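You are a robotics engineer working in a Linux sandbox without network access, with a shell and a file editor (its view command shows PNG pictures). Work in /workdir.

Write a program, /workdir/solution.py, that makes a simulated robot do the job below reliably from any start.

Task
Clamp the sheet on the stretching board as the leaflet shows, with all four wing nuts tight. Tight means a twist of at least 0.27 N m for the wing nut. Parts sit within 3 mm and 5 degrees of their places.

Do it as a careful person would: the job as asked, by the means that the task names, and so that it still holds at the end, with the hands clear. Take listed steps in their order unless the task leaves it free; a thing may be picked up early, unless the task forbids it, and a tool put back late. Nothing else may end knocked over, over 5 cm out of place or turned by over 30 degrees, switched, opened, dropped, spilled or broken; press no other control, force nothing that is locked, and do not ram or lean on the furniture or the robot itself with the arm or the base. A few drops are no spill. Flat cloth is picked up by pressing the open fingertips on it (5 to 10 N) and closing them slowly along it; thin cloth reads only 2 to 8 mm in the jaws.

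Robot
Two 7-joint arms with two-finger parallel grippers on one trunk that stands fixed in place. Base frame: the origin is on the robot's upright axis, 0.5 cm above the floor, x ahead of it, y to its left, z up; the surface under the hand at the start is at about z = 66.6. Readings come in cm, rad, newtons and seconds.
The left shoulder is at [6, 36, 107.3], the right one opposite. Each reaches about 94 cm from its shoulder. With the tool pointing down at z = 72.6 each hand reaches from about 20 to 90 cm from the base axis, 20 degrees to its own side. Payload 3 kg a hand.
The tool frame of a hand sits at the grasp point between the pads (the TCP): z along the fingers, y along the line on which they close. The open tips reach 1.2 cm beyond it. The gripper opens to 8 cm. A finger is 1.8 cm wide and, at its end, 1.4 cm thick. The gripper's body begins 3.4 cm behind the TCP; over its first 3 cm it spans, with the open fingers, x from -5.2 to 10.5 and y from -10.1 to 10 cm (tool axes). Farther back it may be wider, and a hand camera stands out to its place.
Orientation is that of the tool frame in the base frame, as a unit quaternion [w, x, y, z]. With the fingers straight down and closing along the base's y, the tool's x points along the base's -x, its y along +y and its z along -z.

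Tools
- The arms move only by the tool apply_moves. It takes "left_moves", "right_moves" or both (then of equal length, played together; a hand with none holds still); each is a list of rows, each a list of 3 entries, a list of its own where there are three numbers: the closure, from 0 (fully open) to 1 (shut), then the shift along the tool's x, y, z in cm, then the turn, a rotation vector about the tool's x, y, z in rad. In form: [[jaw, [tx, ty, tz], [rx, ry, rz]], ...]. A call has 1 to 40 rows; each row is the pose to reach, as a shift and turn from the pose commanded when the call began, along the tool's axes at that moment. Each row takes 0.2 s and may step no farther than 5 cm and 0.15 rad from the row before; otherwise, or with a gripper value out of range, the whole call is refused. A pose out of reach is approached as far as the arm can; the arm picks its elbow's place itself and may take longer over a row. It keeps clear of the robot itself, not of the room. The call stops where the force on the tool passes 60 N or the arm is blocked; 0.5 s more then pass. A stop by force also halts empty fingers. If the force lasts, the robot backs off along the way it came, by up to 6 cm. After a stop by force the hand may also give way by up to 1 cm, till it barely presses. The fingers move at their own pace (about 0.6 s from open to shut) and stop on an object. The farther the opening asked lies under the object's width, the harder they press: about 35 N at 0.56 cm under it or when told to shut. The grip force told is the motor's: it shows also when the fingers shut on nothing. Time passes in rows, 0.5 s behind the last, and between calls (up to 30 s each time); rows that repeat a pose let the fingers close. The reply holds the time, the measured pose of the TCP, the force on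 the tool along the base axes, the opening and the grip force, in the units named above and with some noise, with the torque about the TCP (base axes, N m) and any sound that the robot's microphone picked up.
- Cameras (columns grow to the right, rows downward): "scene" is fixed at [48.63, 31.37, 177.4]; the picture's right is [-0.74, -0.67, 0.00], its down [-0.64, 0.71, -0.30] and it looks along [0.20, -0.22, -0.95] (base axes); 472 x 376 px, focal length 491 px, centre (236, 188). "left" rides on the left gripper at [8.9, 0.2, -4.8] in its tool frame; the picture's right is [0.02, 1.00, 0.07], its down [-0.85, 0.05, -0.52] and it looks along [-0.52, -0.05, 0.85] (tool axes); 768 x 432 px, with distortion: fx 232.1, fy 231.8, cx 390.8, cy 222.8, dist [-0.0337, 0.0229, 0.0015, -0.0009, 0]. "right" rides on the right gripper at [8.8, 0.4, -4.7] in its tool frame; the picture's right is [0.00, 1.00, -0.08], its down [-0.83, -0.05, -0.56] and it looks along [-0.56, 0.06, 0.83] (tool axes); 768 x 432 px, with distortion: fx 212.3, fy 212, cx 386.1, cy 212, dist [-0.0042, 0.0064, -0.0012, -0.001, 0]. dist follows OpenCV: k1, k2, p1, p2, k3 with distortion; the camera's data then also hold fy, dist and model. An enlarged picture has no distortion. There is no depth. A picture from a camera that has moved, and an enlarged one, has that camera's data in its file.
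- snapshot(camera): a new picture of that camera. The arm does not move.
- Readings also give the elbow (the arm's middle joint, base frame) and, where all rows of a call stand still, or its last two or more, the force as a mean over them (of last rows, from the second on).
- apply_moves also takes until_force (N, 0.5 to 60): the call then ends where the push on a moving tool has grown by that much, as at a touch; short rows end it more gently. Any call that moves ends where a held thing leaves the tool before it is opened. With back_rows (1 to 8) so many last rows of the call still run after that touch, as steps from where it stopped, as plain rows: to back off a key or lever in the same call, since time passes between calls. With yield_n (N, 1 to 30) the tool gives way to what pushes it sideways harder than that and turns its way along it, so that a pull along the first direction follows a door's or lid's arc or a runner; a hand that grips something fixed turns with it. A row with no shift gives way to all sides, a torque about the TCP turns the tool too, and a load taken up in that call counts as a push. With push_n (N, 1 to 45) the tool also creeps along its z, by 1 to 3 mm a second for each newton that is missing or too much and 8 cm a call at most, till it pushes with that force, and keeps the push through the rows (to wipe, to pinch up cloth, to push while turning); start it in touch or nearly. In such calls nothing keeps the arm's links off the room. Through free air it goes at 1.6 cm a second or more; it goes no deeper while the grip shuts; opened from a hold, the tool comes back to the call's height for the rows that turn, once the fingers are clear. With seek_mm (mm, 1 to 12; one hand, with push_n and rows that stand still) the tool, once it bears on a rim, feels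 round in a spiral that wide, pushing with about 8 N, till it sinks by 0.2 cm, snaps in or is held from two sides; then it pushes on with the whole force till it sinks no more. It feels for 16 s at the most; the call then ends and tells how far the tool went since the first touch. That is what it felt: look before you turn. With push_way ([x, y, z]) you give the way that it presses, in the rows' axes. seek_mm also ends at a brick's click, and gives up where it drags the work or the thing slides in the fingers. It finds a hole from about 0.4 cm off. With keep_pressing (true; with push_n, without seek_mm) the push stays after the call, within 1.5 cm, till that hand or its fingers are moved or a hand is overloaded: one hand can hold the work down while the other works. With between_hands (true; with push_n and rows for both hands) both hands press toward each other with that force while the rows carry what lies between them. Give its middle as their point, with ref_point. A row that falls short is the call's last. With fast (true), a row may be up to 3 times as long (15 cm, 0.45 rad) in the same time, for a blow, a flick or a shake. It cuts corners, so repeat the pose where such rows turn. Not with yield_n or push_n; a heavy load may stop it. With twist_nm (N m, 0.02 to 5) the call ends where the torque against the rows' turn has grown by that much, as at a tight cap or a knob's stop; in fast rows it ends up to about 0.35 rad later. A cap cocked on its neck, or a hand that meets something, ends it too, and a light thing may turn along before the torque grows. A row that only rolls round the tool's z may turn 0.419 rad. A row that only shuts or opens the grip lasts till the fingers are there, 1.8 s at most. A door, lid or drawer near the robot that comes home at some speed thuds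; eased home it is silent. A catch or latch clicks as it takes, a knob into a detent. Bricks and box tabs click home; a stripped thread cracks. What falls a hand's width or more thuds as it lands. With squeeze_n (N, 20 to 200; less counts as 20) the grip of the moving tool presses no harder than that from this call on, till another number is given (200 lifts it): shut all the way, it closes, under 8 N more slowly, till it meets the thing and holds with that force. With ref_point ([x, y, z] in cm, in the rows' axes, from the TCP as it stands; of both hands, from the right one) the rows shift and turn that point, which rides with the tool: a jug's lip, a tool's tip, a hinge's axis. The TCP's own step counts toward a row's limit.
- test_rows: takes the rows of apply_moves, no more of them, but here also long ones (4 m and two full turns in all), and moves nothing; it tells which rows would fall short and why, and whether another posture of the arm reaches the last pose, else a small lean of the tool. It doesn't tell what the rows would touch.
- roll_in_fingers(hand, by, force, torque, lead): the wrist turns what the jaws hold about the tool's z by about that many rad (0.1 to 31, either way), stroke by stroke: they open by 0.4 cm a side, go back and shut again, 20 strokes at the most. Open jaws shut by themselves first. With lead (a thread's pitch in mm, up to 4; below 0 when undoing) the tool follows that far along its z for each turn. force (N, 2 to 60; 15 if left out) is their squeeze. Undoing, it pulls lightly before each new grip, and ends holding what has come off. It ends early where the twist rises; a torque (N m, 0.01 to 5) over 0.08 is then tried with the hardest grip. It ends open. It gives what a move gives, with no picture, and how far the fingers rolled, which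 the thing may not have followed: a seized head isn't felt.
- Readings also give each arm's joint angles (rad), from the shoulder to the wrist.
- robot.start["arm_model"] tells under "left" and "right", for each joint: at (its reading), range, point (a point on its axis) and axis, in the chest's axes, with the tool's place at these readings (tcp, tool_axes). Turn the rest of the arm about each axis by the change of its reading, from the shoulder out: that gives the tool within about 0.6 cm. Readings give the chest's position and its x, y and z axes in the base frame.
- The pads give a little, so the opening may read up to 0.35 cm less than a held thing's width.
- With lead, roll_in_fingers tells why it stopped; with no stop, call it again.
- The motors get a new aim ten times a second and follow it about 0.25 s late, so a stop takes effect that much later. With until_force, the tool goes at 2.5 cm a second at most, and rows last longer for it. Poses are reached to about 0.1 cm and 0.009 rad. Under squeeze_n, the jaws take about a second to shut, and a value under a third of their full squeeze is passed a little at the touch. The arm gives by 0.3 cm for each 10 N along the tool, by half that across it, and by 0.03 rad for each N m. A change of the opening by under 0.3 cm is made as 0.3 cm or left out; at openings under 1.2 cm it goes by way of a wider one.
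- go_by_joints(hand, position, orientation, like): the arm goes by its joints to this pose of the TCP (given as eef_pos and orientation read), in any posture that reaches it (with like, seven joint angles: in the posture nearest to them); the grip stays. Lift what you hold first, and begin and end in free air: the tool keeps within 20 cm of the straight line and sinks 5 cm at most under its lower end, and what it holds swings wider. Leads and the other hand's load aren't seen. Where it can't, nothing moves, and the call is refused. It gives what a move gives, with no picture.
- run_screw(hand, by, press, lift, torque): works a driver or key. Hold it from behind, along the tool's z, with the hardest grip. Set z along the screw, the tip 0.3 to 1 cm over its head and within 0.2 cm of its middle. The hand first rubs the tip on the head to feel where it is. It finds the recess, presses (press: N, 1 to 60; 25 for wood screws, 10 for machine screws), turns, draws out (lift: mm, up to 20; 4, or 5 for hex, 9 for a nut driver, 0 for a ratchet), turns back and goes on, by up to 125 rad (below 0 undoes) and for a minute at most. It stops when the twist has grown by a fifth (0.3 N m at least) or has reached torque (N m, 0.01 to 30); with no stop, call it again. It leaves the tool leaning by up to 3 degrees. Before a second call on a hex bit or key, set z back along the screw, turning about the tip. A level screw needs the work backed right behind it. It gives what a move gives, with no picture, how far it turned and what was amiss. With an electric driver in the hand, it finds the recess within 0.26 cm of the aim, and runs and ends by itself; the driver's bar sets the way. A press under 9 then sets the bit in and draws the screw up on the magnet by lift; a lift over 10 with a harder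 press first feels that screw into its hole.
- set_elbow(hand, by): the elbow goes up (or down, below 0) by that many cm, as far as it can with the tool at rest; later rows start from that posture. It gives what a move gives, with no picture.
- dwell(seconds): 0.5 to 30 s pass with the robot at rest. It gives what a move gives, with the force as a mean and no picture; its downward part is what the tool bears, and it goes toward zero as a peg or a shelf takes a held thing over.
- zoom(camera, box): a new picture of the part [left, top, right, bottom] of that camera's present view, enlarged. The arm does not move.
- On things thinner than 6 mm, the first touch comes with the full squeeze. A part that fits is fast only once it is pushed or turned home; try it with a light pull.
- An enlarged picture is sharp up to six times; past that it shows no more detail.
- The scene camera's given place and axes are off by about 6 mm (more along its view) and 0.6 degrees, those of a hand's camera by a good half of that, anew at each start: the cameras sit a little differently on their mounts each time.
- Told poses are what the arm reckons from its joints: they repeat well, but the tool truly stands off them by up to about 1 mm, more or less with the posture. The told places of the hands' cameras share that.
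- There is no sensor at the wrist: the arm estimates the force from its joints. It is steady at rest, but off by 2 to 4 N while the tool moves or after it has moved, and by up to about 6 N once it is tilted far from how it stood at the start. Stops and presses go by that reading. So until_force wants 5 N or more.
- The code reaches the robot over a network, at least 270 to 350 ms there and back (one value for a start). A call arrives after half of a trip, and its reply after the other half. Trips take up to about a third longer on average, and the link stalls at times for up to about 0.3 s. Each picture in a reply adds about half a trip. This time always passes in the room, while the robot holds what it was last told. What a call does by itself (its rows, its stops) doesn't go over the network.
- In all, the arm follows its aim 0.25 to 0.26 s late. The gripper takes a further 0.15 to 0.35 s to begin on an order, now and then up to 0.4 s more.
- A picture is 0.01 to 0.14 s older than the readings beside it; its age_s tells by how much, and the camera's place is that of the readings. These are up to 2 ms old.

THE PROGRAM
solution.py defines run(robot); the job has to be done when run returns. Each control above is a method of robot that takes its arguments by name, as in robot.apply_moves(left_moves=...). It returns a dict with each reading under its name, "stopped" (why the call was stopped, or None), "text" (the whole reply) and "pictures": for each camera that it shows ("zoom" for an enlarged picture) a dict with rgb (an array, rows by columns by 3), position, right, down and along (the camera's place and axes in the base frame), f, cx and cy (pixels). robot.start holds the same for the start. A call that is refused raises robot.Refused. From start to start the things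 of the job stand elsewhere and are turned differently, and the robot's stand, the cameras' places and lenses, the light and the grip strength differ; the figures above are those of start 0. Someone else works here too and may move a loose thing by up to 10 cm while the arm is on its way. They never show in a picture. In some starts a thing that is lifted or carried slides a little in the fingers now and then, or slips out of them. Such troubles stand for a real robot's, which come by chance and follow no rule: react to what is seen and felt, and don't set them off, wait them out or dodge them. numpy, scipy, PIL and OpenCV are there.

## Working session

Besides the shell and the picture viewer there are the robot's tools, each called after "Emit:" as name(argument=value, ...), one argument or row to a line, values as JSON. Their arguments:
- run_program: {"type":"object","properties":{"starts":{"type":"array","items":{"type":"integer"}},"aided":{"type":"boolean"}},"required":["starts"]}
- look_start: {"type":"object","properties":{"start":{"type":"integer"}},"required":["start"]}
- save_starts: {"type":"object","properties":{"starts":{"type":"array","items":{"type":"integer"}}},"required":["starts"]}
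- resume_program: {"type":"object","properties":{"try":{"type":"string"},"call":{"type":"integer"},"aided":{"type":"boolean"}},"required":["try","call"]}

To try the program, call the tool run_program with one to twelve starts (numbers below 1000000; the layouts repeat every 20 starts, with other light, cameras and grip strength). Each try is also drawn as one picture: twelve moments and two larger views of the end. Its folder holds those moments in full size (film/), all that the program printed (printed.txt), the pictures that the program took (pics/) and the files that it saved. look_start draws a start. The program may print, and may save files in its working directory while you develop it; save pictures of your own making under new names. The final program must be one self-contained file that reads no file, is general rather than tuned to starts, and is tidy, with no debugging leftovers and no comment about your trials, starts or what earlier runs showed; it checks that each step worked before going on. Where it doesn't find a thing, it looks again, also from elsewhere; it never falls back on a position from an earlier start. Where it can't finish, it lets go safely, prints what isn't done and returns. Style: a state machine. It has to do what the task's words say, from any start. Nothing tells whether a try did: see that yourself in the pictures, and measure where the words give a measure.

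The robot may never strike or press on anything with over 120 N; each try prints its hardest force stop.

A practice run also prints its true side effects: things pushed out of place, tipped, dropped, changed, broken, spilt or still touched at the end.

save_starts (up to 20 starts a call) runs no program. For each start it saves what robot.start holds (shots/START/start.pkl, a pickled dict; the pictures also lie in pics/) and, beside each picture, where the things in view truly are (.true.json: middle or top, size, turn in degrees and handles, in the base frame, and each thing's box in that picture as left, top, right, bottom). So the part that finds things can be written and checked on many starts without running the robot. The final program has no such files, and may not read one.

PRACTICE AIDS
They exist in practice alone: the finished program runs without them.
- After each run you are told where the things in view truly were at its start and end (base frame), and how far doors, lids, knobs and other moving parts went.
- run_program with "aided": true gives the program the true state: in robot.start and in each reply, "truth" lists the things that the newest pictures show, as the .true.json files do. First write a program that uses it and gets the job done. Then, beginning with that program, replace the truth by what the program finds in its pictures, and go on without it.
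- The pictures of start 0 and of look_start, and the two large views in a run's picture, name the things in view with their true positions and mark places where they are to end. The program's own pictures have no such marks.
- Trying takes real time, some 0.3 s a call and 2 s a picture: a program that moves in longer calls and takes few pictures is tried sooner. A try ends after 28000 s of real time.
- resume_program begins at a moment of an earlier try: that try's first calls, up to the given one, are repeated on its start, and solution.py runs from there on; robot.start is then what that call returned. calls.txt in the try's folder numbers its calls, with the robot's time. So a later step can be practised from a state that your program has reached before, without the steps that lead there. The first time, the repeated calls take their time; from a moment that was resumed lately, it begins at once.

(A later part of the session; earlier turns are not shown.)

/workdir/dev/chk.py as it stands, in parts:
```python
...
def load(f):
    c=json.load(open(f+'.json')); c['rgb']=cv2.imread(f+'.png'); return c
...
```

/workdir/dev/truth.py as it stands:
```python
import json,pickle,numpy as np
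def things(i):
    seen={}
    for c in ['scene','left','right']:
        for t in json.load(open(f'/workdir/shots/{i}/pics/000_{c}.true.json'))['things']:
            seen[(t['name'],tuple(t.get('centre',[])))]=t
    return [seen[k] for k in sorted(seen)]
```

View /workdir/tmp/m.png

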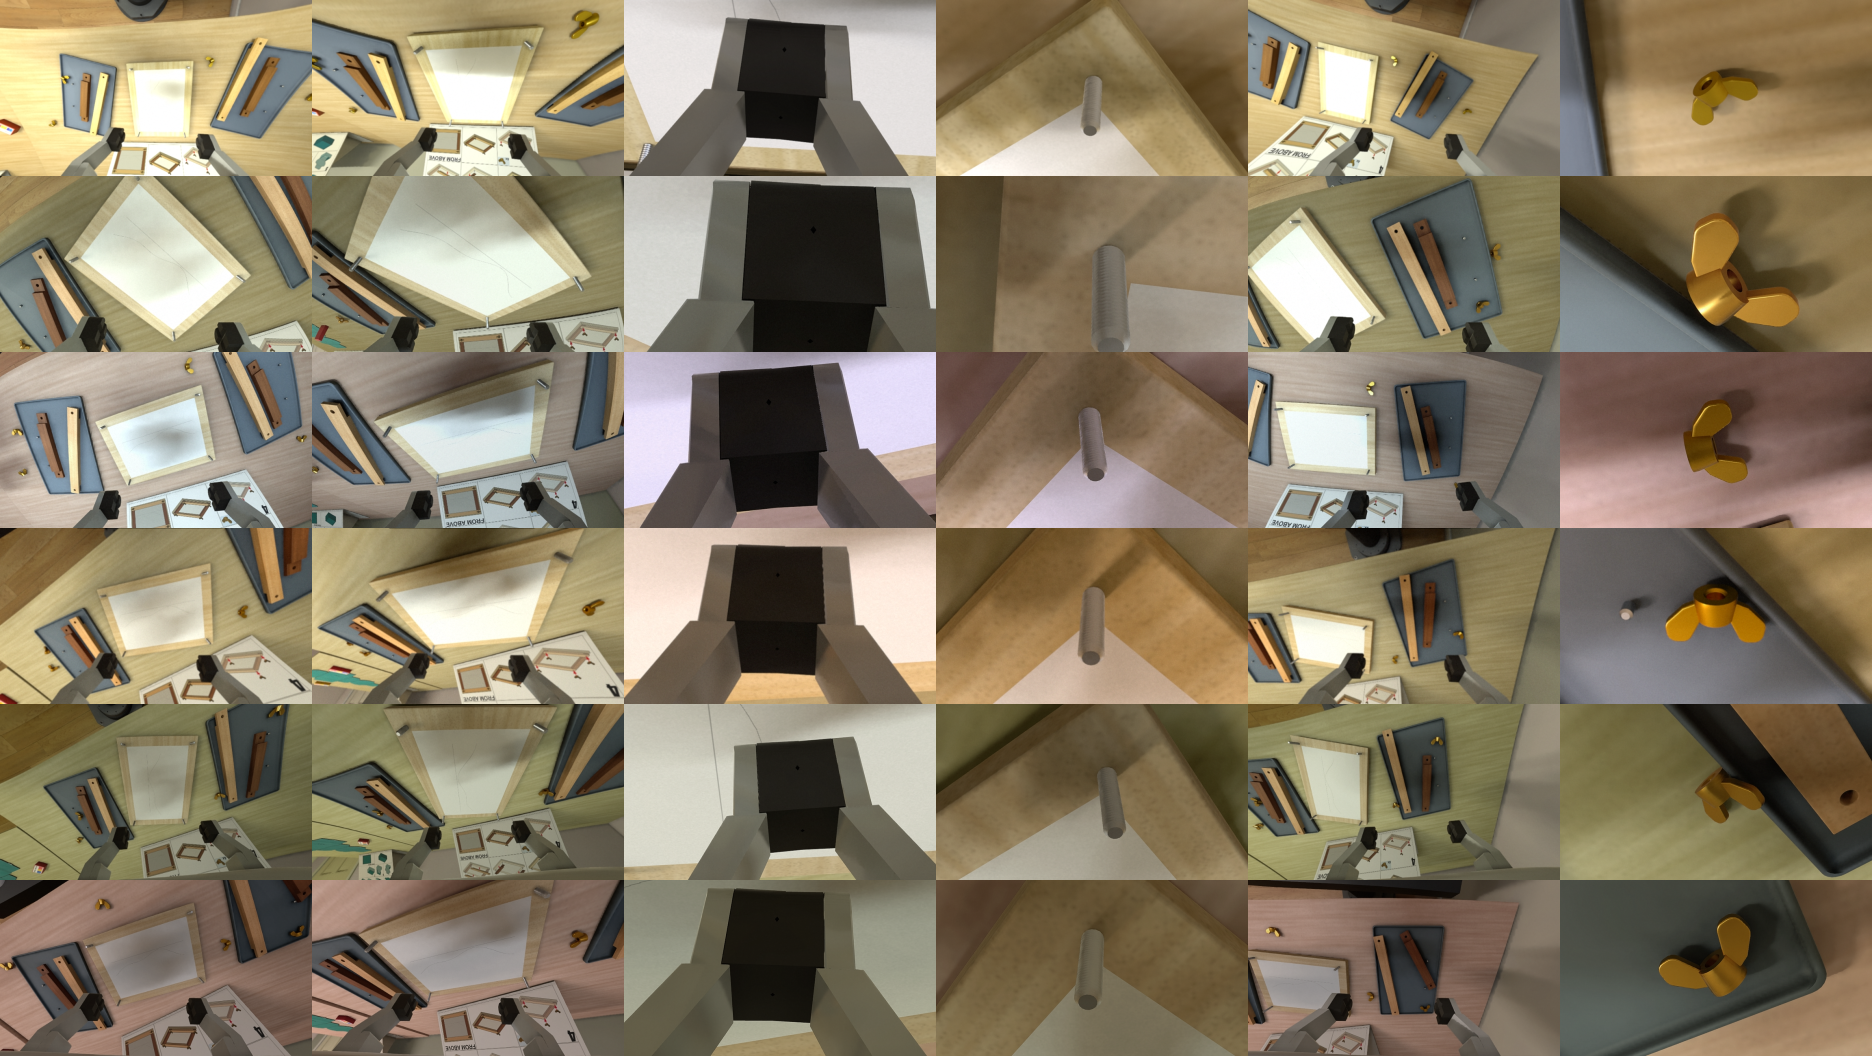

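```bash
cd /workdir; cat > src/a_core.py <<'EOF'
import itertools

import cv2
import numpy as np
from scipy.optimize import least_squares
from scipy.spatial.transform import Rotation

# ------------------------------------------------------------------ geometry

HANDS = ("left", "right")
SIDE = {"left": 1, "right": -1}
OTHER = {"left": "right", "right": "left"}
UP = np.array([0.0, 0.0, 1.0])
FINGERS_DOWN = np.diag([-1.0, 1.0, -1.0])
TIP = 1.2  # how far the fingertips reach beyond the TCP


def norm(v):
    return float(np.linalg.norm(v))


def unit(v):
    return np.asarray(v, float) / max(norm(v), 1e-9)


def flat(v):
    return np.array([v[0], v[1], 0.0])


def at_height(p, z):
    return np.array([p[0], p[1], z], float)


def heading(angle):
    return np.array([np.cos(angle), np.sin(angle), 0.0])


def bearing(v):
    return float(np.arctan2(v[1], v[0]))


def wrap(angle, period=2 * np.pi):
    return (angle + period / 2) % period - period / 2


def turn(vector):
    return cv2.Rodrigues(np.asarray(vector, float))[0]


def turn_vector(matrix):
    return Rotation.from_matrix(matrix).as_rotvec()


def tool_axes(yaw, pitch=0.0, roll=0.0):
    """Fingers down, the camera looking along yaw; a positive pitch raises the camera."""
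    return turn(UP * yaw) @ FINGERS_DOWN @ turn([roll, pitch, 0.0])


def box(xs, ys, zs):
    return np.array(list(itertools.product(xs, ys, zs)), float)


def ring(radius, z, count=24):
    a = np.arange(count) * 2 * np.pi / count
    return np.column_stack([radius * np.cos(a), radius * np.sin(a), np.full(count, z)])


def placed(parts, origin, axes):
    return [origin + part @ axes.T for part in parts]


def meeting_point(rays):
    """The point nearest to all (origin, direction) rays, and its largest miss."""
    across = [np.eye(3) - np.outer(d, d) for _, d in rays]
    point = np.linalg.lstsq(sum(across), sum(a @ o for a, (o, _) in zip(across, rays)), rcond=None)[0]
    return point, max(norm(a @ (point - o)) for a, (o, _) in zip(across, rays))


# ------------------------------------------------------------------ pictures


class View:
    """A picture as a pinhole view. `fix` corrects the told camera pose, in the camera's axes."""

    def __init__(self, picture, fix=np.zeros(6)):
        self.rgb = np.ascontiguousarray(picture["rgb"], np.uint8)
        self.size = np.array(self.rgb.shape[1::-1])
        self.focal = np.array([picture["f"], picture.get("fy", picture["f"])], float)
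        self.centre = np.array([picture["cx"], picture["cy"]]) - 0.5
        self.free = np.ones(self.rgb.shape[:2], np.uint8)
        if picture.get("dist") is not None:
            k = np.array([[self.focal[0], 0, self.centre[0]], [0, self.focal[1], self.centre[1]], [0, 0, 1]])
            maps = cv2.initUndistortRectifyMap(
                k, np.asarray(picture["dist"], float), None, k, tuple(self.size), cv2.CV_32FC1)
            self.rgb = cv2.remap(self.rgb, *maps, cv2.INTER_CUBIC, borderMode=cv2.BORDER_REPLICATE)
            self.free = cv2.remap(self.free, *maps, cv2.INTER_NEAREST)
        self.smooth = cv2.GaussianBlur(self.rgb.astype(np.float32), (0, 0), 0.9)
        self.told_place = np.array(picture["position"], float)
        self.told_axes = Rotation.from_matrix(
            np.column_stack([picture[name] for name in ("right", "down", "along")])).as_matrix()
        self.correct(fix)

    def correct(self, fix):
        self.place = self.told_place + self.told_axes @ fix[:3]
        self.axes = self.told_axes @ turn(fix[3:])

    def depth(self, points):
        return (np.asarray(points) - self.place) @ self.axes[:, 2]

    def project(self, points):
        local = (np.asarray(points) - self.place) @ self.axes
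        return self.centre + self.focal * local[..., :2] / np.maximum(local[..., 2:], 0.3)

    def ray(self, pixels):
        xy = (np.asarray(pixels, float) - self.centre) / self.focal
        d = xy @ self.axes[:, :2].T + self.axes[:, 2]
        return d / np.linalg.norm(d, axis=-1, keepdims=True)

    def on_level(self, pixels, z):
        d = self.ray(pixels)
        return self.place + d * (z - self.place[2]) / np.minimum(d[..., 2:], -0.02)

    def px_per_cm(self, point):
        return self.focal[0] / max(float(self.depth(point)), 1.0)

    def shows(self, points):
        """Which of the points lie in the picture and are not masked."""
        seen = sample(self.free, self.project(points), cv2.INTER_NEAREST, cv2.BORDER_CONSTANT)
        return (seen > 0) & (self.depth(points) > 0.5)

    def cover(self, parts, grow=0):
        """The mask of the pixels that the convex parts cover."""
        mask = np.zeros(self.free.shape, np.uint8)
        for part in parts:
            hull = cv2.convexHull(np.round(np.clip(self.project(part), -2e4, 2e4)).astype(np.int32))
            cv2.fillConvexPoly(mask, hull, 1)
            if grow:
                cv2.polylines(mask, [hull], True, 1, 2 * int(grow))
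        return mask

    def mask_out(self, parts):
        self.free = self.free & (1 - self.cover(parts))


def sample(image, pixels, how=cv2.INTER_LINEAR, border=cv2.BORDER_REPLICATE):
    pixels = np.asarray(pixels, np.float32)
    grid = pixels.reshape(-1, pixels.shape[-2] if pixels.ndim > 1 else 1, 2)
    return cv2.remap(image, grid, None, how, borderMode=border).reshape(pixels.shape[:-1] + image.shape[2:])


def yellowness(rgb):
    return np.log((0.5 * (rgb[..., 0] + rgb[..., 1]) + 6.0) / (rgb[..., 2] + 6.0))


def redness(rgb):
    return np.log((rgb[..., 0] + 6.0) / (rgb[..., 1] + 6.0))


def contrast(a, b):
    """How unlike two colours are; a change of tint counts more than one of shade."""
    mean = 0.5 * (a + b) + 8.0
    level = np.linalg.norm(mean, axis=-1, keepdims=True)
    step = (b - a) / level
    shade = np.sum(step * mean / level, axis=-1) ** 2
    return np.sqrt(shade + 9.0 * np.maximum(np.sum(step * step, axis=-1) - shade, 0.0))


def to_yellower(inner, outer):
    return contrast(inner, outer) * (yellowness(outer) > yellowness(inner))


def to_greyer(inner, outer):
    return contrast(inner, outer) * (yellowness(outer) < yellowness(inner))


def to_brighter(inner, outer):
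    return np.maximum((outer - inner).mean(axis=-1), 0.0) / 100.0


def outline(view, parts, spacing):
    """Points along the outline of a union of convex parts: vertex weights and outward normals."""
    starts = np.cumsum([0] + [len(part) for part in parts])
    vertices = np.vstack(parts)
    pixels, depth = view.project(vertices), np.maximum(view.depth(vertices), 0.3)
    hulls = []
    for first, last in zip(starts, starts[1:]):
        a = first + cv2.convexHull(pixels[first:last].astype(np.float32), returnPoints=False).ravel()
        b = np.roll(a, -1)
        step = pixels[b] - pixels[a]
        length = np.linalg.norm(step, axis=1) + 1e-9
        hulls.append((a, b, length, np.column_stack([step[:, 1], -step[:, 0]]) / length[:, None]))
    all_weights, all_normals = [], []
    for a, b, length, normal in hulls:
        ends = np.cumsum(length)
        along = np.arange(spacing / 2, ends[-1], max(spacing, ends[-1] / 600))
        edge = np.searchsorted(ends, along)
        share = 1 - (ends[edge] - along) / length[edge]
        share = share * depth[a[edge]] / (share * depth[a[edge]] + (1 - share) * depth[b[edge]])
        weights = np.zeros((len(edge), len(vertices)))
        weights[np.arange(len(edge)), a[edge]] = 1 - share
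        weights[np.arange(len(edge)), b[edge]] += share
        spots = view.project(weights @ vertices)
        keep = np.ones(len(edge), bool)
        for other, _, _, other_normal in hulls:
            if other is not a:
                keep &= (spots @ other_normal.T - np.sum(pixels[other] * other_normal, axis=1)).max(axis=1) > 0.3
        all_weights.append(weights[keep])
        all_normals.append(normal[edge][keep])
    return np.vstack(all_weights), np.vstack(all_normals)


class Edges:
    """The picture's edges found within `reach` pixels of a model's outline."""

    def __init__(self, view, parts, reach, strength=contrast, wanted=None, floor=0.04):
        weights, normals = outline(view, parts, 4.0)
        points = weights @ np.vstack(parts)
        keep = view.shows(points) if len(points) else np.zeros(0, bool)
        if wanted is not None:
            keep &= wanted(points)
        self.view, self.tried = view, int(keep.sum())
        self.weights, self.normals, self.found = weights[keep], normals[keep], view.project(points[keep])
        if self.tried:
            self._search(reach, strength, floor)

    def _search(self, reach, strength, floor):
        steps = np.arange(-np.ceil(reach) - 1.5, np.ceil(reach) + 1.6, 0.5)
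        lines = self.found[:, None] + self.normals[:, None] * steps[:, None]
        sideways = self.normals[:, None, ::-1] * [1.4, -1.4]
        colour = sum(sample(self.view.smooth, lines + k * sideways) for k in (-1, 0, 1)) / 3
        free = sample(self.view.free, lines, cv2.INTER_NEAREST, cv2.BORDER_CONSTANT)
        power = strength(colour[:, :-4], colour[:, 4:]) * free[:, :-4] * free[:, 4:]
        before, here, after, steps = power[:, :-2], power[:, 1:-1], power[:, 2:], steps[3:-3]
        peaks = here * (here >= before) * (here > after) * (here > floor)
        rows, best = np.arange(len(here)), np.argmax(peaks * np.exp(-(steps / reach) ** 2), axis=1)
        before, here, after = before[rows, best], here[rows, best], after[rows, best]
        offset = steps[best] + 0.25 * (after - before) / np.maximum(2 * here - before - after, 1e-6)
        good = peaks[rows, best] > 0
        self.found = (self.found + self.normals * offset[:, None])[good]
        self.weights, self.normals = self.weights[good], self.normals[good]

    def misses(self, parts):
        return np.sum((self.view.project(self.weights @ np.vstack(parts)) - self.found) * self.normals, axis=1)

    def support(self, parts, within=1.5):
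        return float(np.sum(np.abs(self.misses(parts)) < within)) / max(self.tried, 8)


def robust_fit(misses, start, prior, spread, scale):
    """Parameters near `prior` that make most of the misses small."""
    def residuals(x):
        m = misses(prior + x * spread)
        return np.concatenate([np.sign(m) * np.sqrt(np.log1p((m / scale) ** 2)), x])
    return prior + spread * least_squares(residuals, (start - prior) / spread, method="lm", max_nfev=25 * len(prior),
                                          xtol=1e-4, ftol=1e-4).x


def fit_outline(views, shape, guess, spread, reaches, **search):
    """Fit the parameters of shape() to the views. Reaches are in cm; also gives each view's support."""
    guess, spread = np.array(guess, float), np.array(spread, float)
    x = guess
    for reach in reaches:
        parts = shape(x)
        reach_px = [max(2.5, reach * view.px_per_cm(parts[0].mean(axis=0))) for view in views]
        edges = [Edges(view, parts, px, **search) for view, px in zip(views, reach_px)]

        def misses(y):
            moved = shape(y)
            return np.concatenate([e.misses(moved) for e in edges])
        x = robust_fit(misses, x, guess, spread, max(0.7, 0.25 * np.mean(reach_px)))
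    return x, [e.support(shape(x), 0.6 * px) for e, px in zip(edges, reach_px)]
EOF
cat > src/b_sheet.py <<'EOF'


# ------------------------------------------------------------------ the sheet, and the cameras' true mounts

SHEET = np.array([22.0, 15.4])  # at scale 1, as are the other sizes of the kit


def sheet_shape(x):
    """x: middle (3), yaw of the long side, length, width."""
    return placed([box([-x[4] / 2, x[4] / 2], [-x[5] / 2, x[5] / 2], [0])], x[:3], turn(UP * x[3]))


def spot_sheet(view):
    """The sheet in one view, its distance judged from its size; None if it isn't seen whole."""
    best, best_score = None, 0.0
    for image in (view.smooth[..., 2], -yellowness(view.smooth), view.smooth[..., 2] - 250 * yellowness(view.smooth)):
        for level in np.linspace(*np.percentile(image, [35, 99.7]), 16):
            mask = cv2.morphologyEx((image > level).astype(np.uint8) & view.free, cv2.MORPH_OPEN, np.ones((3, 3)))
            for contour in cv2.findContours(mask, cv2.RETR_LIST, cv2.CHAIN_APPROX_SIMPLE)[0]:
                if cv2.contourArea(contour) < 900 or view.ray(contour[:, 0])[:, 2].max() > -0.2:
                    continue
                rim = (view.on_level(contour[:, 0], view.place[2] - 30.0) - view.place)[:, :2].astype(np.float32)
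                middle, (a, b), angle = cv2.minAreaRect(rim)
                yaw = np.radians(angle) + (np.pi / 2 if b > a else 0.0)
                a, b = max(a, b), min(a, b)
                misshape = abs(np.log(a / b * SHEET[1] / SHEET[0])) + 1 - cv2.contourArea(rim) / (a * b)
                grow = 1.1 * np.sqrt(SHEET.prod() / (a * b))
                x = np.r_[view.place + grow * np.r_[middle, -30.0], yaw, grow * a, grow * b]
                if misshape > 0.2 or not (20 < x[0] < 110 and abs(x[1]) < 60 and 40 < x[2] < 115):
                    continue
                weights, _ = outline(view, sheet_shape(x), 4.0)
                inner, outer = (sample(view.smooth, view.project(weights @ sheet_shape(x + [0, 0, 0, 0, d, d])[0]))
                                for d in (-2.4, 1.8))
                framed = np.mean((yellowness(outer) > yellowness(inner) + 0.06) & (outer[:, 2] < inner[:, 2])
                                 & (outer[:, 0] > 0.6 * inner[:, 0]) & (outer[:, 1] < 1.1 * inner[:, 1]))
                if framed > 0.7 and framed - 2 * misshape > best_score:
                    best, best_score = x, framed - 2 * misshape
    return best


def fit_mounts(views, sheet, fixes, reaches):
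    """Fit the sheet and both cameras' mount corrections to {hand: views}. Also gives the views' support."""
    prior = np.r_[sheet, np.zeros(14)]
    spread = np.r_[3, 3, 3, 0.1, 3, 3, ([0.4] * 3 + [0.008] * 3 + [0.3]) * 2]
    x = np.r_[sheet, fixes["left"], 0, fixes["right"], 0]
    where = {"left": 6, "right": 13}

    def apply(y):
        for hand, at in where.items():
            for view in views[hand]:
                view.correct(y[at:at + 6])
        return sheet_shape(y)
    for reach in reaches:
        parts = apply(x)
        edges = [(Edges(view, parts, max(2.5, reach * view.px_per_cm(x[:3])), to_yellower), at + 6)
                 for hand, at in where.items() for view in views[hand]]

        def misses(y):
            moved = apply(y)
            return np.concatenate([e.misses(moved) + y[glare] for e, glare in edges])
        x = robust_fit(misses, x, prior, spread, max(0.6, 2.5 * reach))
    parts = apply(x)
    return x[:6], {hand: x[at:at + 6] for hand, at in where.items()}, [e.support(parts) for e, _ in edges]
EOF
cat > dev/lib.py <<'EOF'
import glob,pickle,sys,time
for f in sorted(glob.glob('/workdir/src/[a-y]*.py')): exec(compile(open(f).read(),f,'exec'))
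np.set_printoptions(precision=3,suppress=True,linewidth=170)
def Rq(q): return Rotation.from_quat([q[1],q[2],q[3],q[0]]).as_matrix()
def draw(view,parts,col=(0,255,0),im=None):
    im=view.rgb.copy() if im is None else im
    w,n=outline(view,parts,3.0)
    for u in view.project(w@np.vstack(parts)):
        if abs(u).max()<5000: cv2.circle(im,tuple(np.round(u).astype(int)),1 if view.focal[0]>500 else 0,col,-1)
    return im
def sheet_of(ims,cols,w,out='/workdir/tmp/m.png'):
    ims=[cv2.resize(i,(w,int(w*ims[0].shape[0]/ims[0].shape[1])),interpolation=cv2.INTER_AREA) for i in ims]
    while len(ims)%cols: ims.append(ims[0]*0)
    cv2.imwrite(out,np.vstack([np.hstack(ims[i:i+cols]) for i in range(0,len(ims),cols)])[...,::-1])
def crop(view,im,P,half):
    u=view.project(P); r=half*view.px_per_cm(P)
    return cv2.warpAffine(im,np.array([[150/r,0,150-u[0]*150/r],[0,150/r,150-u[1]*150/r]]),(300,300))
EOF
cat > dev/t1.py <<'EOF'
from lib import *
from truth import things
for i in range(20):
    s=pickle.load(open(f'../shots/{i}/start.pkl','rb')); b=[t for t in things(i) if 'board' in t['name']][0]
    C=np.r_[b['centre'][:2],b['foot_top_z'][0]+1.7*b['size'][2]/4.1]; o=[]
    for c in ('scene','left','right'):
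        v=View(s['pictures'][c]); x=spot_sheet(v)
        o.append('  -  ' if x is None else '%5.1f'%norm(np.cross(unit(x[:3]-v.place),C-v.place)))
    print(i,*o,end=' | ')
print()
for s in (0,2,3,9,10,14):
    L=pickle.load(open(f'../runs/009_start{s}/log.pkl','rb')); b=[t for t in things(s) if 'board' in t['name']][0]
    views={h:[View(l[3]) for l in L if l[0]=='cal' and l[1]==h] for h in HANDS}
    t=time.time()
    F=[(v,spot_sheet(v)) for h in HANDS for v in views[h]]
    print(s,[int(x is not None) for v,x in F],time.time()-t); F=[f for f in F if f[1] is not None]
    P,miss=meeting_point([(v.place,unit(x[:3]-v.place)) for v,x in F]); v,x=F[0]; g=norm(P-v.place)/norm(x[:3]-v.place)
    sh,fx,sup=fit_mounts(views,np.r_[P,x[3],x[4:]*g],{h:np.zeros(6) for h in HANDS},(1.2,.6,.3,.1))
    print('  ',sh,np.degrees(sh[3]),b['centre'],b['yaw'],'size',sh[4:]/b['size'][:2],sh[4]/sh[5],'z',(sh[2]-b['foot_top_z'][0])/b['size'][2],np.round(sup,2),round(time.time()-t,1))
    for h in HANDS:
        M=[]
        for l in L:
            if l[1]==h:
                v=View(l[3],fx[h]); R=Rq(l[2][h+'_orientation']); M.append(np.r_[R.T@(v.place-l[2][h+'_eef_pos']),turn_vector(R.T@v.axes)])
        print('  ',h,fx[h][:3],np.degrees(fx[h][3:]),'mount sd',np.std(M,0), 'rms',[round(float(np.median(abs(Edges(v,sheet_shape(sh),2.5,to_yellower).misses(sheet_shape(sh))))),2) for v in views[h]])
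    pickle.dump((sh,fx),open(f'../tmp/cal{s}.pkl','wb'))
EOF
cd dev; python3 t1.py
```

```text
0   0.7   0.0   0.3 | 1   1.1   0.2   0.4 | 2   1.6   0.6   0.1 | 3   1.1   0.2   0.1 | 4   -     0.1   0.2 | 5   0.6   0.6   0.5 | 6   0.9   0.6   0.2 | 7   1.1   0.6   0.5 | 8   -     0.2   0.5 | 9   0.8   0.4   0.1 | 10   0.4   0.1   1.0 | 11   -     0.4   0.4 | 12   0.4   0.5   -   | 13   -     0.6   0.0 | 14   1.5   0.8   1.2 | 15   0.8   0.4   0.5 | 16   1.8   -     -   | 17   -     0.3   0.9 | 18   0.6   0.3   0.4 | 19   0.5   -     1.0 | 
0 [1, 1, 1, 1, 1, 1, 1, 1, 1, 1] 0.5573258399963379
   [76.025  2.47  68.374  2.938 22.408 15.776] 168.30863385302368 [76.0, 2.5, 68.6] -11.0 size [0.849 0.793] 1.4204016121792347 z 0.43256438183308127 [0.35 0.09 0.67 0.02 0.58 1.   1.   1.   1.   0.94] 0.8
   left [ 0.96  -1.407  0.514] [-1.067 -0.471  1.223] mount sd [0.028 0.022 0.024 0.001 0.001 0.001] rms [1.33, 2.29, 0.94, 2.18, 1.39]
   right [-0.006  0.014 -0.281] [ 0.183 -0.244  0.403] mount sd [0.018 0.032 0.024 0.001 0.001 0.001] rms [0.59, 0.57, 0.58, 0.66, 0.65]
2 [1, 1, 1, 1, 1, 1, 1, 1, 1, 1] 0.5149908065795898
   [51.485 12.657 82.154  0.598 26.849 18.83 ] 34.277915202027124 [51.4, 12.7, 82.5] -146.0 size [0.836 0.778] 1.4258868519747943 z 0.4464717192432396 [1.   1.   1.   1.   0.96 1.   0.66 1.   0.93 1.  ] 0.7
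   left [-0.325 -0.363 -0.021] [-0.103 -0.101  0.034] mount sd [0.022 0.031 0.018 0.001 0.001 0.001] rms [0.07, 0.37, 0.35, 0.12, 0.15]
   right [ 0.015  0.246 -0.054] [-0.006  0.161  0.04 ] mount sd [0.011 0.025 0.017 0.001 0.001 0.002] rms [0.25, 1.29, 0.18, 0.55, 0.39]
3 [1, 1, 1, 1, 1, 1, 1, 1, 1, 1] 0.5777060985565186
   [51.923 -0.14  67.024  1.411 21.946 15.375] 80.85421036549862 [51.9, -0.2, 67.3] -99.0 size [0.838 0.777] 1.4273680672438571 z 0.4060883924833547 [1.   1.   1.   1.   1.   1.   1.   1.   0.99 1.  ] 0.7
   left [ 0.052 -0.134 -0.   ] [ 0.181  0.353 -0.377] mount sd [0.023 0.017 0.027 0.001 0.001 0.001] rms [0.12, 0.1, 0.07, 0.22, 0.09]
   right [-0.121 -0.061 -0.223] [-0.038 -0.132  0.515] mount sd [0.017 0.03  0.022 0.001 0.001 0.002] rms [0.08, 0.68, 0.23, 0.28, 0.13]
9 [1, 1, 1, 1, 1, 1, 1, 1, 1, 1] 0.5231897830963135
   [56.152  1.196 76.261  1.394 25.279 17.724] 79.88320006937205 [56.1, 1.1, 76.6] -100.0 size [0.834 0.777] 1.4262732168717 z 0.4385975425305694 [1.   0.84 1.   1.   0.97 1.   1.   1.   1.   1.  ] 0.7
   left [0.091 0.002 0.039] [0.283 0.153 0.359] mount sd [0.023 0.019 0.024 0.001 0.001 0.001] rms [0.2, 0.45, 0.32, 0.54, 0.13]
   right [-0.191  0.256 -0.036] [0.299 0.238 0.081] mount sd [0.021 0.025 0.016 0.001 0.001 0.001] rms [0.11, 0.24, 0.38, 0.24, 0.16]
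10 [1, 1, 1, 1, 1, 1, 1, 1, 1, 1] 0.5462751388549805
   [58.812 18.83  75.862  2.906 23.76  16.632] 166.5158908531092 [58.8, 18.8, 76.2] -13.0 size [0.834 0.774] 1.428584063848978 z 0.42642738906127053 [1.   1.   1.   1.   1.   1.   1.   1.   1.   0.97] 0.7
   left [-0.33  -0.087  0.295] [ 0.114  0.118 -0.15 ] mount sd [0.014 0.026 0.02  0.001 0.001 0.001] rms [0.13, 0.18, 0.1, 0.13, 0.09]
   right [ 0.195 -0.187 -0.093] [ 0.64   0.18  -0.019] mount sd [0.025 0.024 0.022 0.001 0.001 0.001] rms [0.16, 0.24, 0.23, 0.25, 0.26]
14 [1, 1, 1, 1, 1, 1, 1, 1, 1, 1] 0.5487189292907715
   [49.146 -1.512 83.494  1.51  24.768 17.369] 86.5299700617593 [49.1, -1.5, 83.9] -94.0 size [0.834 0.775] 1.425980044855384 z 0.42736884757405613 [1.   1.   1.   1.   0.97 1.   1.   1.   1.   1.  ] 0.7
   left [-0.078  0.128  0.437] [-0.188  0.745 -0.243] mount sd [0.018 0.023 0.02  0.001 0.001 0.001] rms [0.11, 0.2, 0.11, 0.11, 0.21]
   right [-0.009 -0.457  0.152] [-0.059  0.199 -0.474] mount sd [0.019 0.027 0.018 0.001 0.001 0.001] rms [0.11, 0.22, 0.17, 0.32, 0.26]
```

```bash
cd /workdir/dev; cat > t2.py <<'EOF'
from lib import *
from truth import things
ims=[]
def stud(x): # x,y,ztop,r,chamfer
    return [x[:3]+np.vstack([ring(x[3],-1.9),ring(x[3],-x[4]),ring(x[3]-x[5],0)])]
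def pads(x): # shift y, shift z, half width
    return [box([-.9,.9],[x[0]-x[2],x[0]+x[2]],[x[1]-x[3],x[1]+x[3]])]
for s in (0,2,3,9,10,14):
    L=pickle.load(open(f'../runs/009_start{s}/log.pkl','rb')); b=[t for t in things(s) if 'board' in t['name']][0]
    sh,fx=pickle.load(open(f'../tmp/cal{s}.pkl','rb')); k=b['size'][0]/26.4
    for l in L:
        h=l[1]
        if s==0 and h=='left': continue
        v=View(l[3],fx[h]); R=Rq(l[2][h+'_orientation']); p=np.array(l[2][h+'_eef_pos'])
        if l[0]=='pads':
            Y,Z=np.meshgrid(np.linspace(-1.5,1.5,300),np.linspace(1.5,-1.5,300)); im=sample(v.rgb,v.project(p+np.stack([Y*0+.9,Y,Z],-1)@R.T))
            im=(np.sqrt(im/255)*255).astype('u1'); im[150,::4]=im[::4,150]=(0,255,0); ims.append(im)
        if l[0]=='stud':
            A=turn(UP*sh[3]); S=min([sh[:3]+A@[11.45*k*i,8.15*k*j,0] for i in (1,-1) for j in (1,-1)],key=lambda q:q[0]-SIDE[h]*q[1])
            S[2]=b['foot_top_z'][1]
            if l is [m for m in L if m[0]=='stud' and m[1]==h][0]: v0=v; continue
            x,sup=fit_outline([v0,v],stud,np.r_[S,.25*k,.12,.07],[.3,.3,.3,.05,.05,.05],(.3,.15,.06,.03),wanted=lambda P:P[:,2]>S[2]-1.7)
            print(s,h,'k',round(k,3),abs(A.T@(x[:3]-sh[:3]))/[k,k,b['size'][2]/4.1],abs(A.T@(x[:3]-np.array(b['centre'])))[:2]/k,round(x[2]-S[2],2),x[3:]/k,np.round(sup,2))
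            ims+= [crop(w,draw(w,stud(x)),x[:3]-UP*.7,1.2) for w in (v0,v)]
sheet_of(ims,9,210)
EOF
python3 t2.py
```

```text
0 right k 1.0 [11.356  8.263  2.28 ] [11.325  8.288] 0.05 [0.263 0.119 0.075] [0.98 0.96]
2 left k 1.216 [11.445  8.144  2.297] [11.407  8.076] -0.07 [0.261 0.088 0.069] [0.92 0.84]
2 right k 1.216 [11.514  8.206  2.337] [11.476  8.274] -0.02 [0.258 0.099 0.058] [0.98 0.75]
3 left k 0.992 [11.43   8.113  2.256] [11.494  8.1  ] -0.07 [0.262 0.16  0.083] [0.8  0.96]
3 right k 0.992 [11.491  8.206  2.444] [11.427  8.193] 0.11 [0.235 0.088 0.038] [0.92 0.85]
9 left k 1.148 [11.361  8.143  2.251] [11.451  8.113] -0.06 [0.262 0.113 0.077] [0.72 0.99]
9 right k 1.148 [11.42   8.147  2.362] [11.33   8.117] 0.07 [0.261 0.088 0.071] [0.99 0.94]
10 left k 1.08 [11.468  8.116  2.37 ] [11.463  8.145] 0.02 [0.257 0.161 0.094] [0.97 0.8 ]
10 right k 1.08 [11.414  8.153  2.321] [11.41   8.123] -0.03 [0.261 0.125 0.083] [0.99 0.99]
14 left k 1.125 [11.439  8.044  2.266] [11.43   8.002] -0.1 [0.261 0.109 0.072] [0.91 0.76]
14 right k 1.125 [11.357  8.242  2.371] [11.365  8.2  ] 0.03 [0.261 0.114 0.077] [1.  0.8]
```

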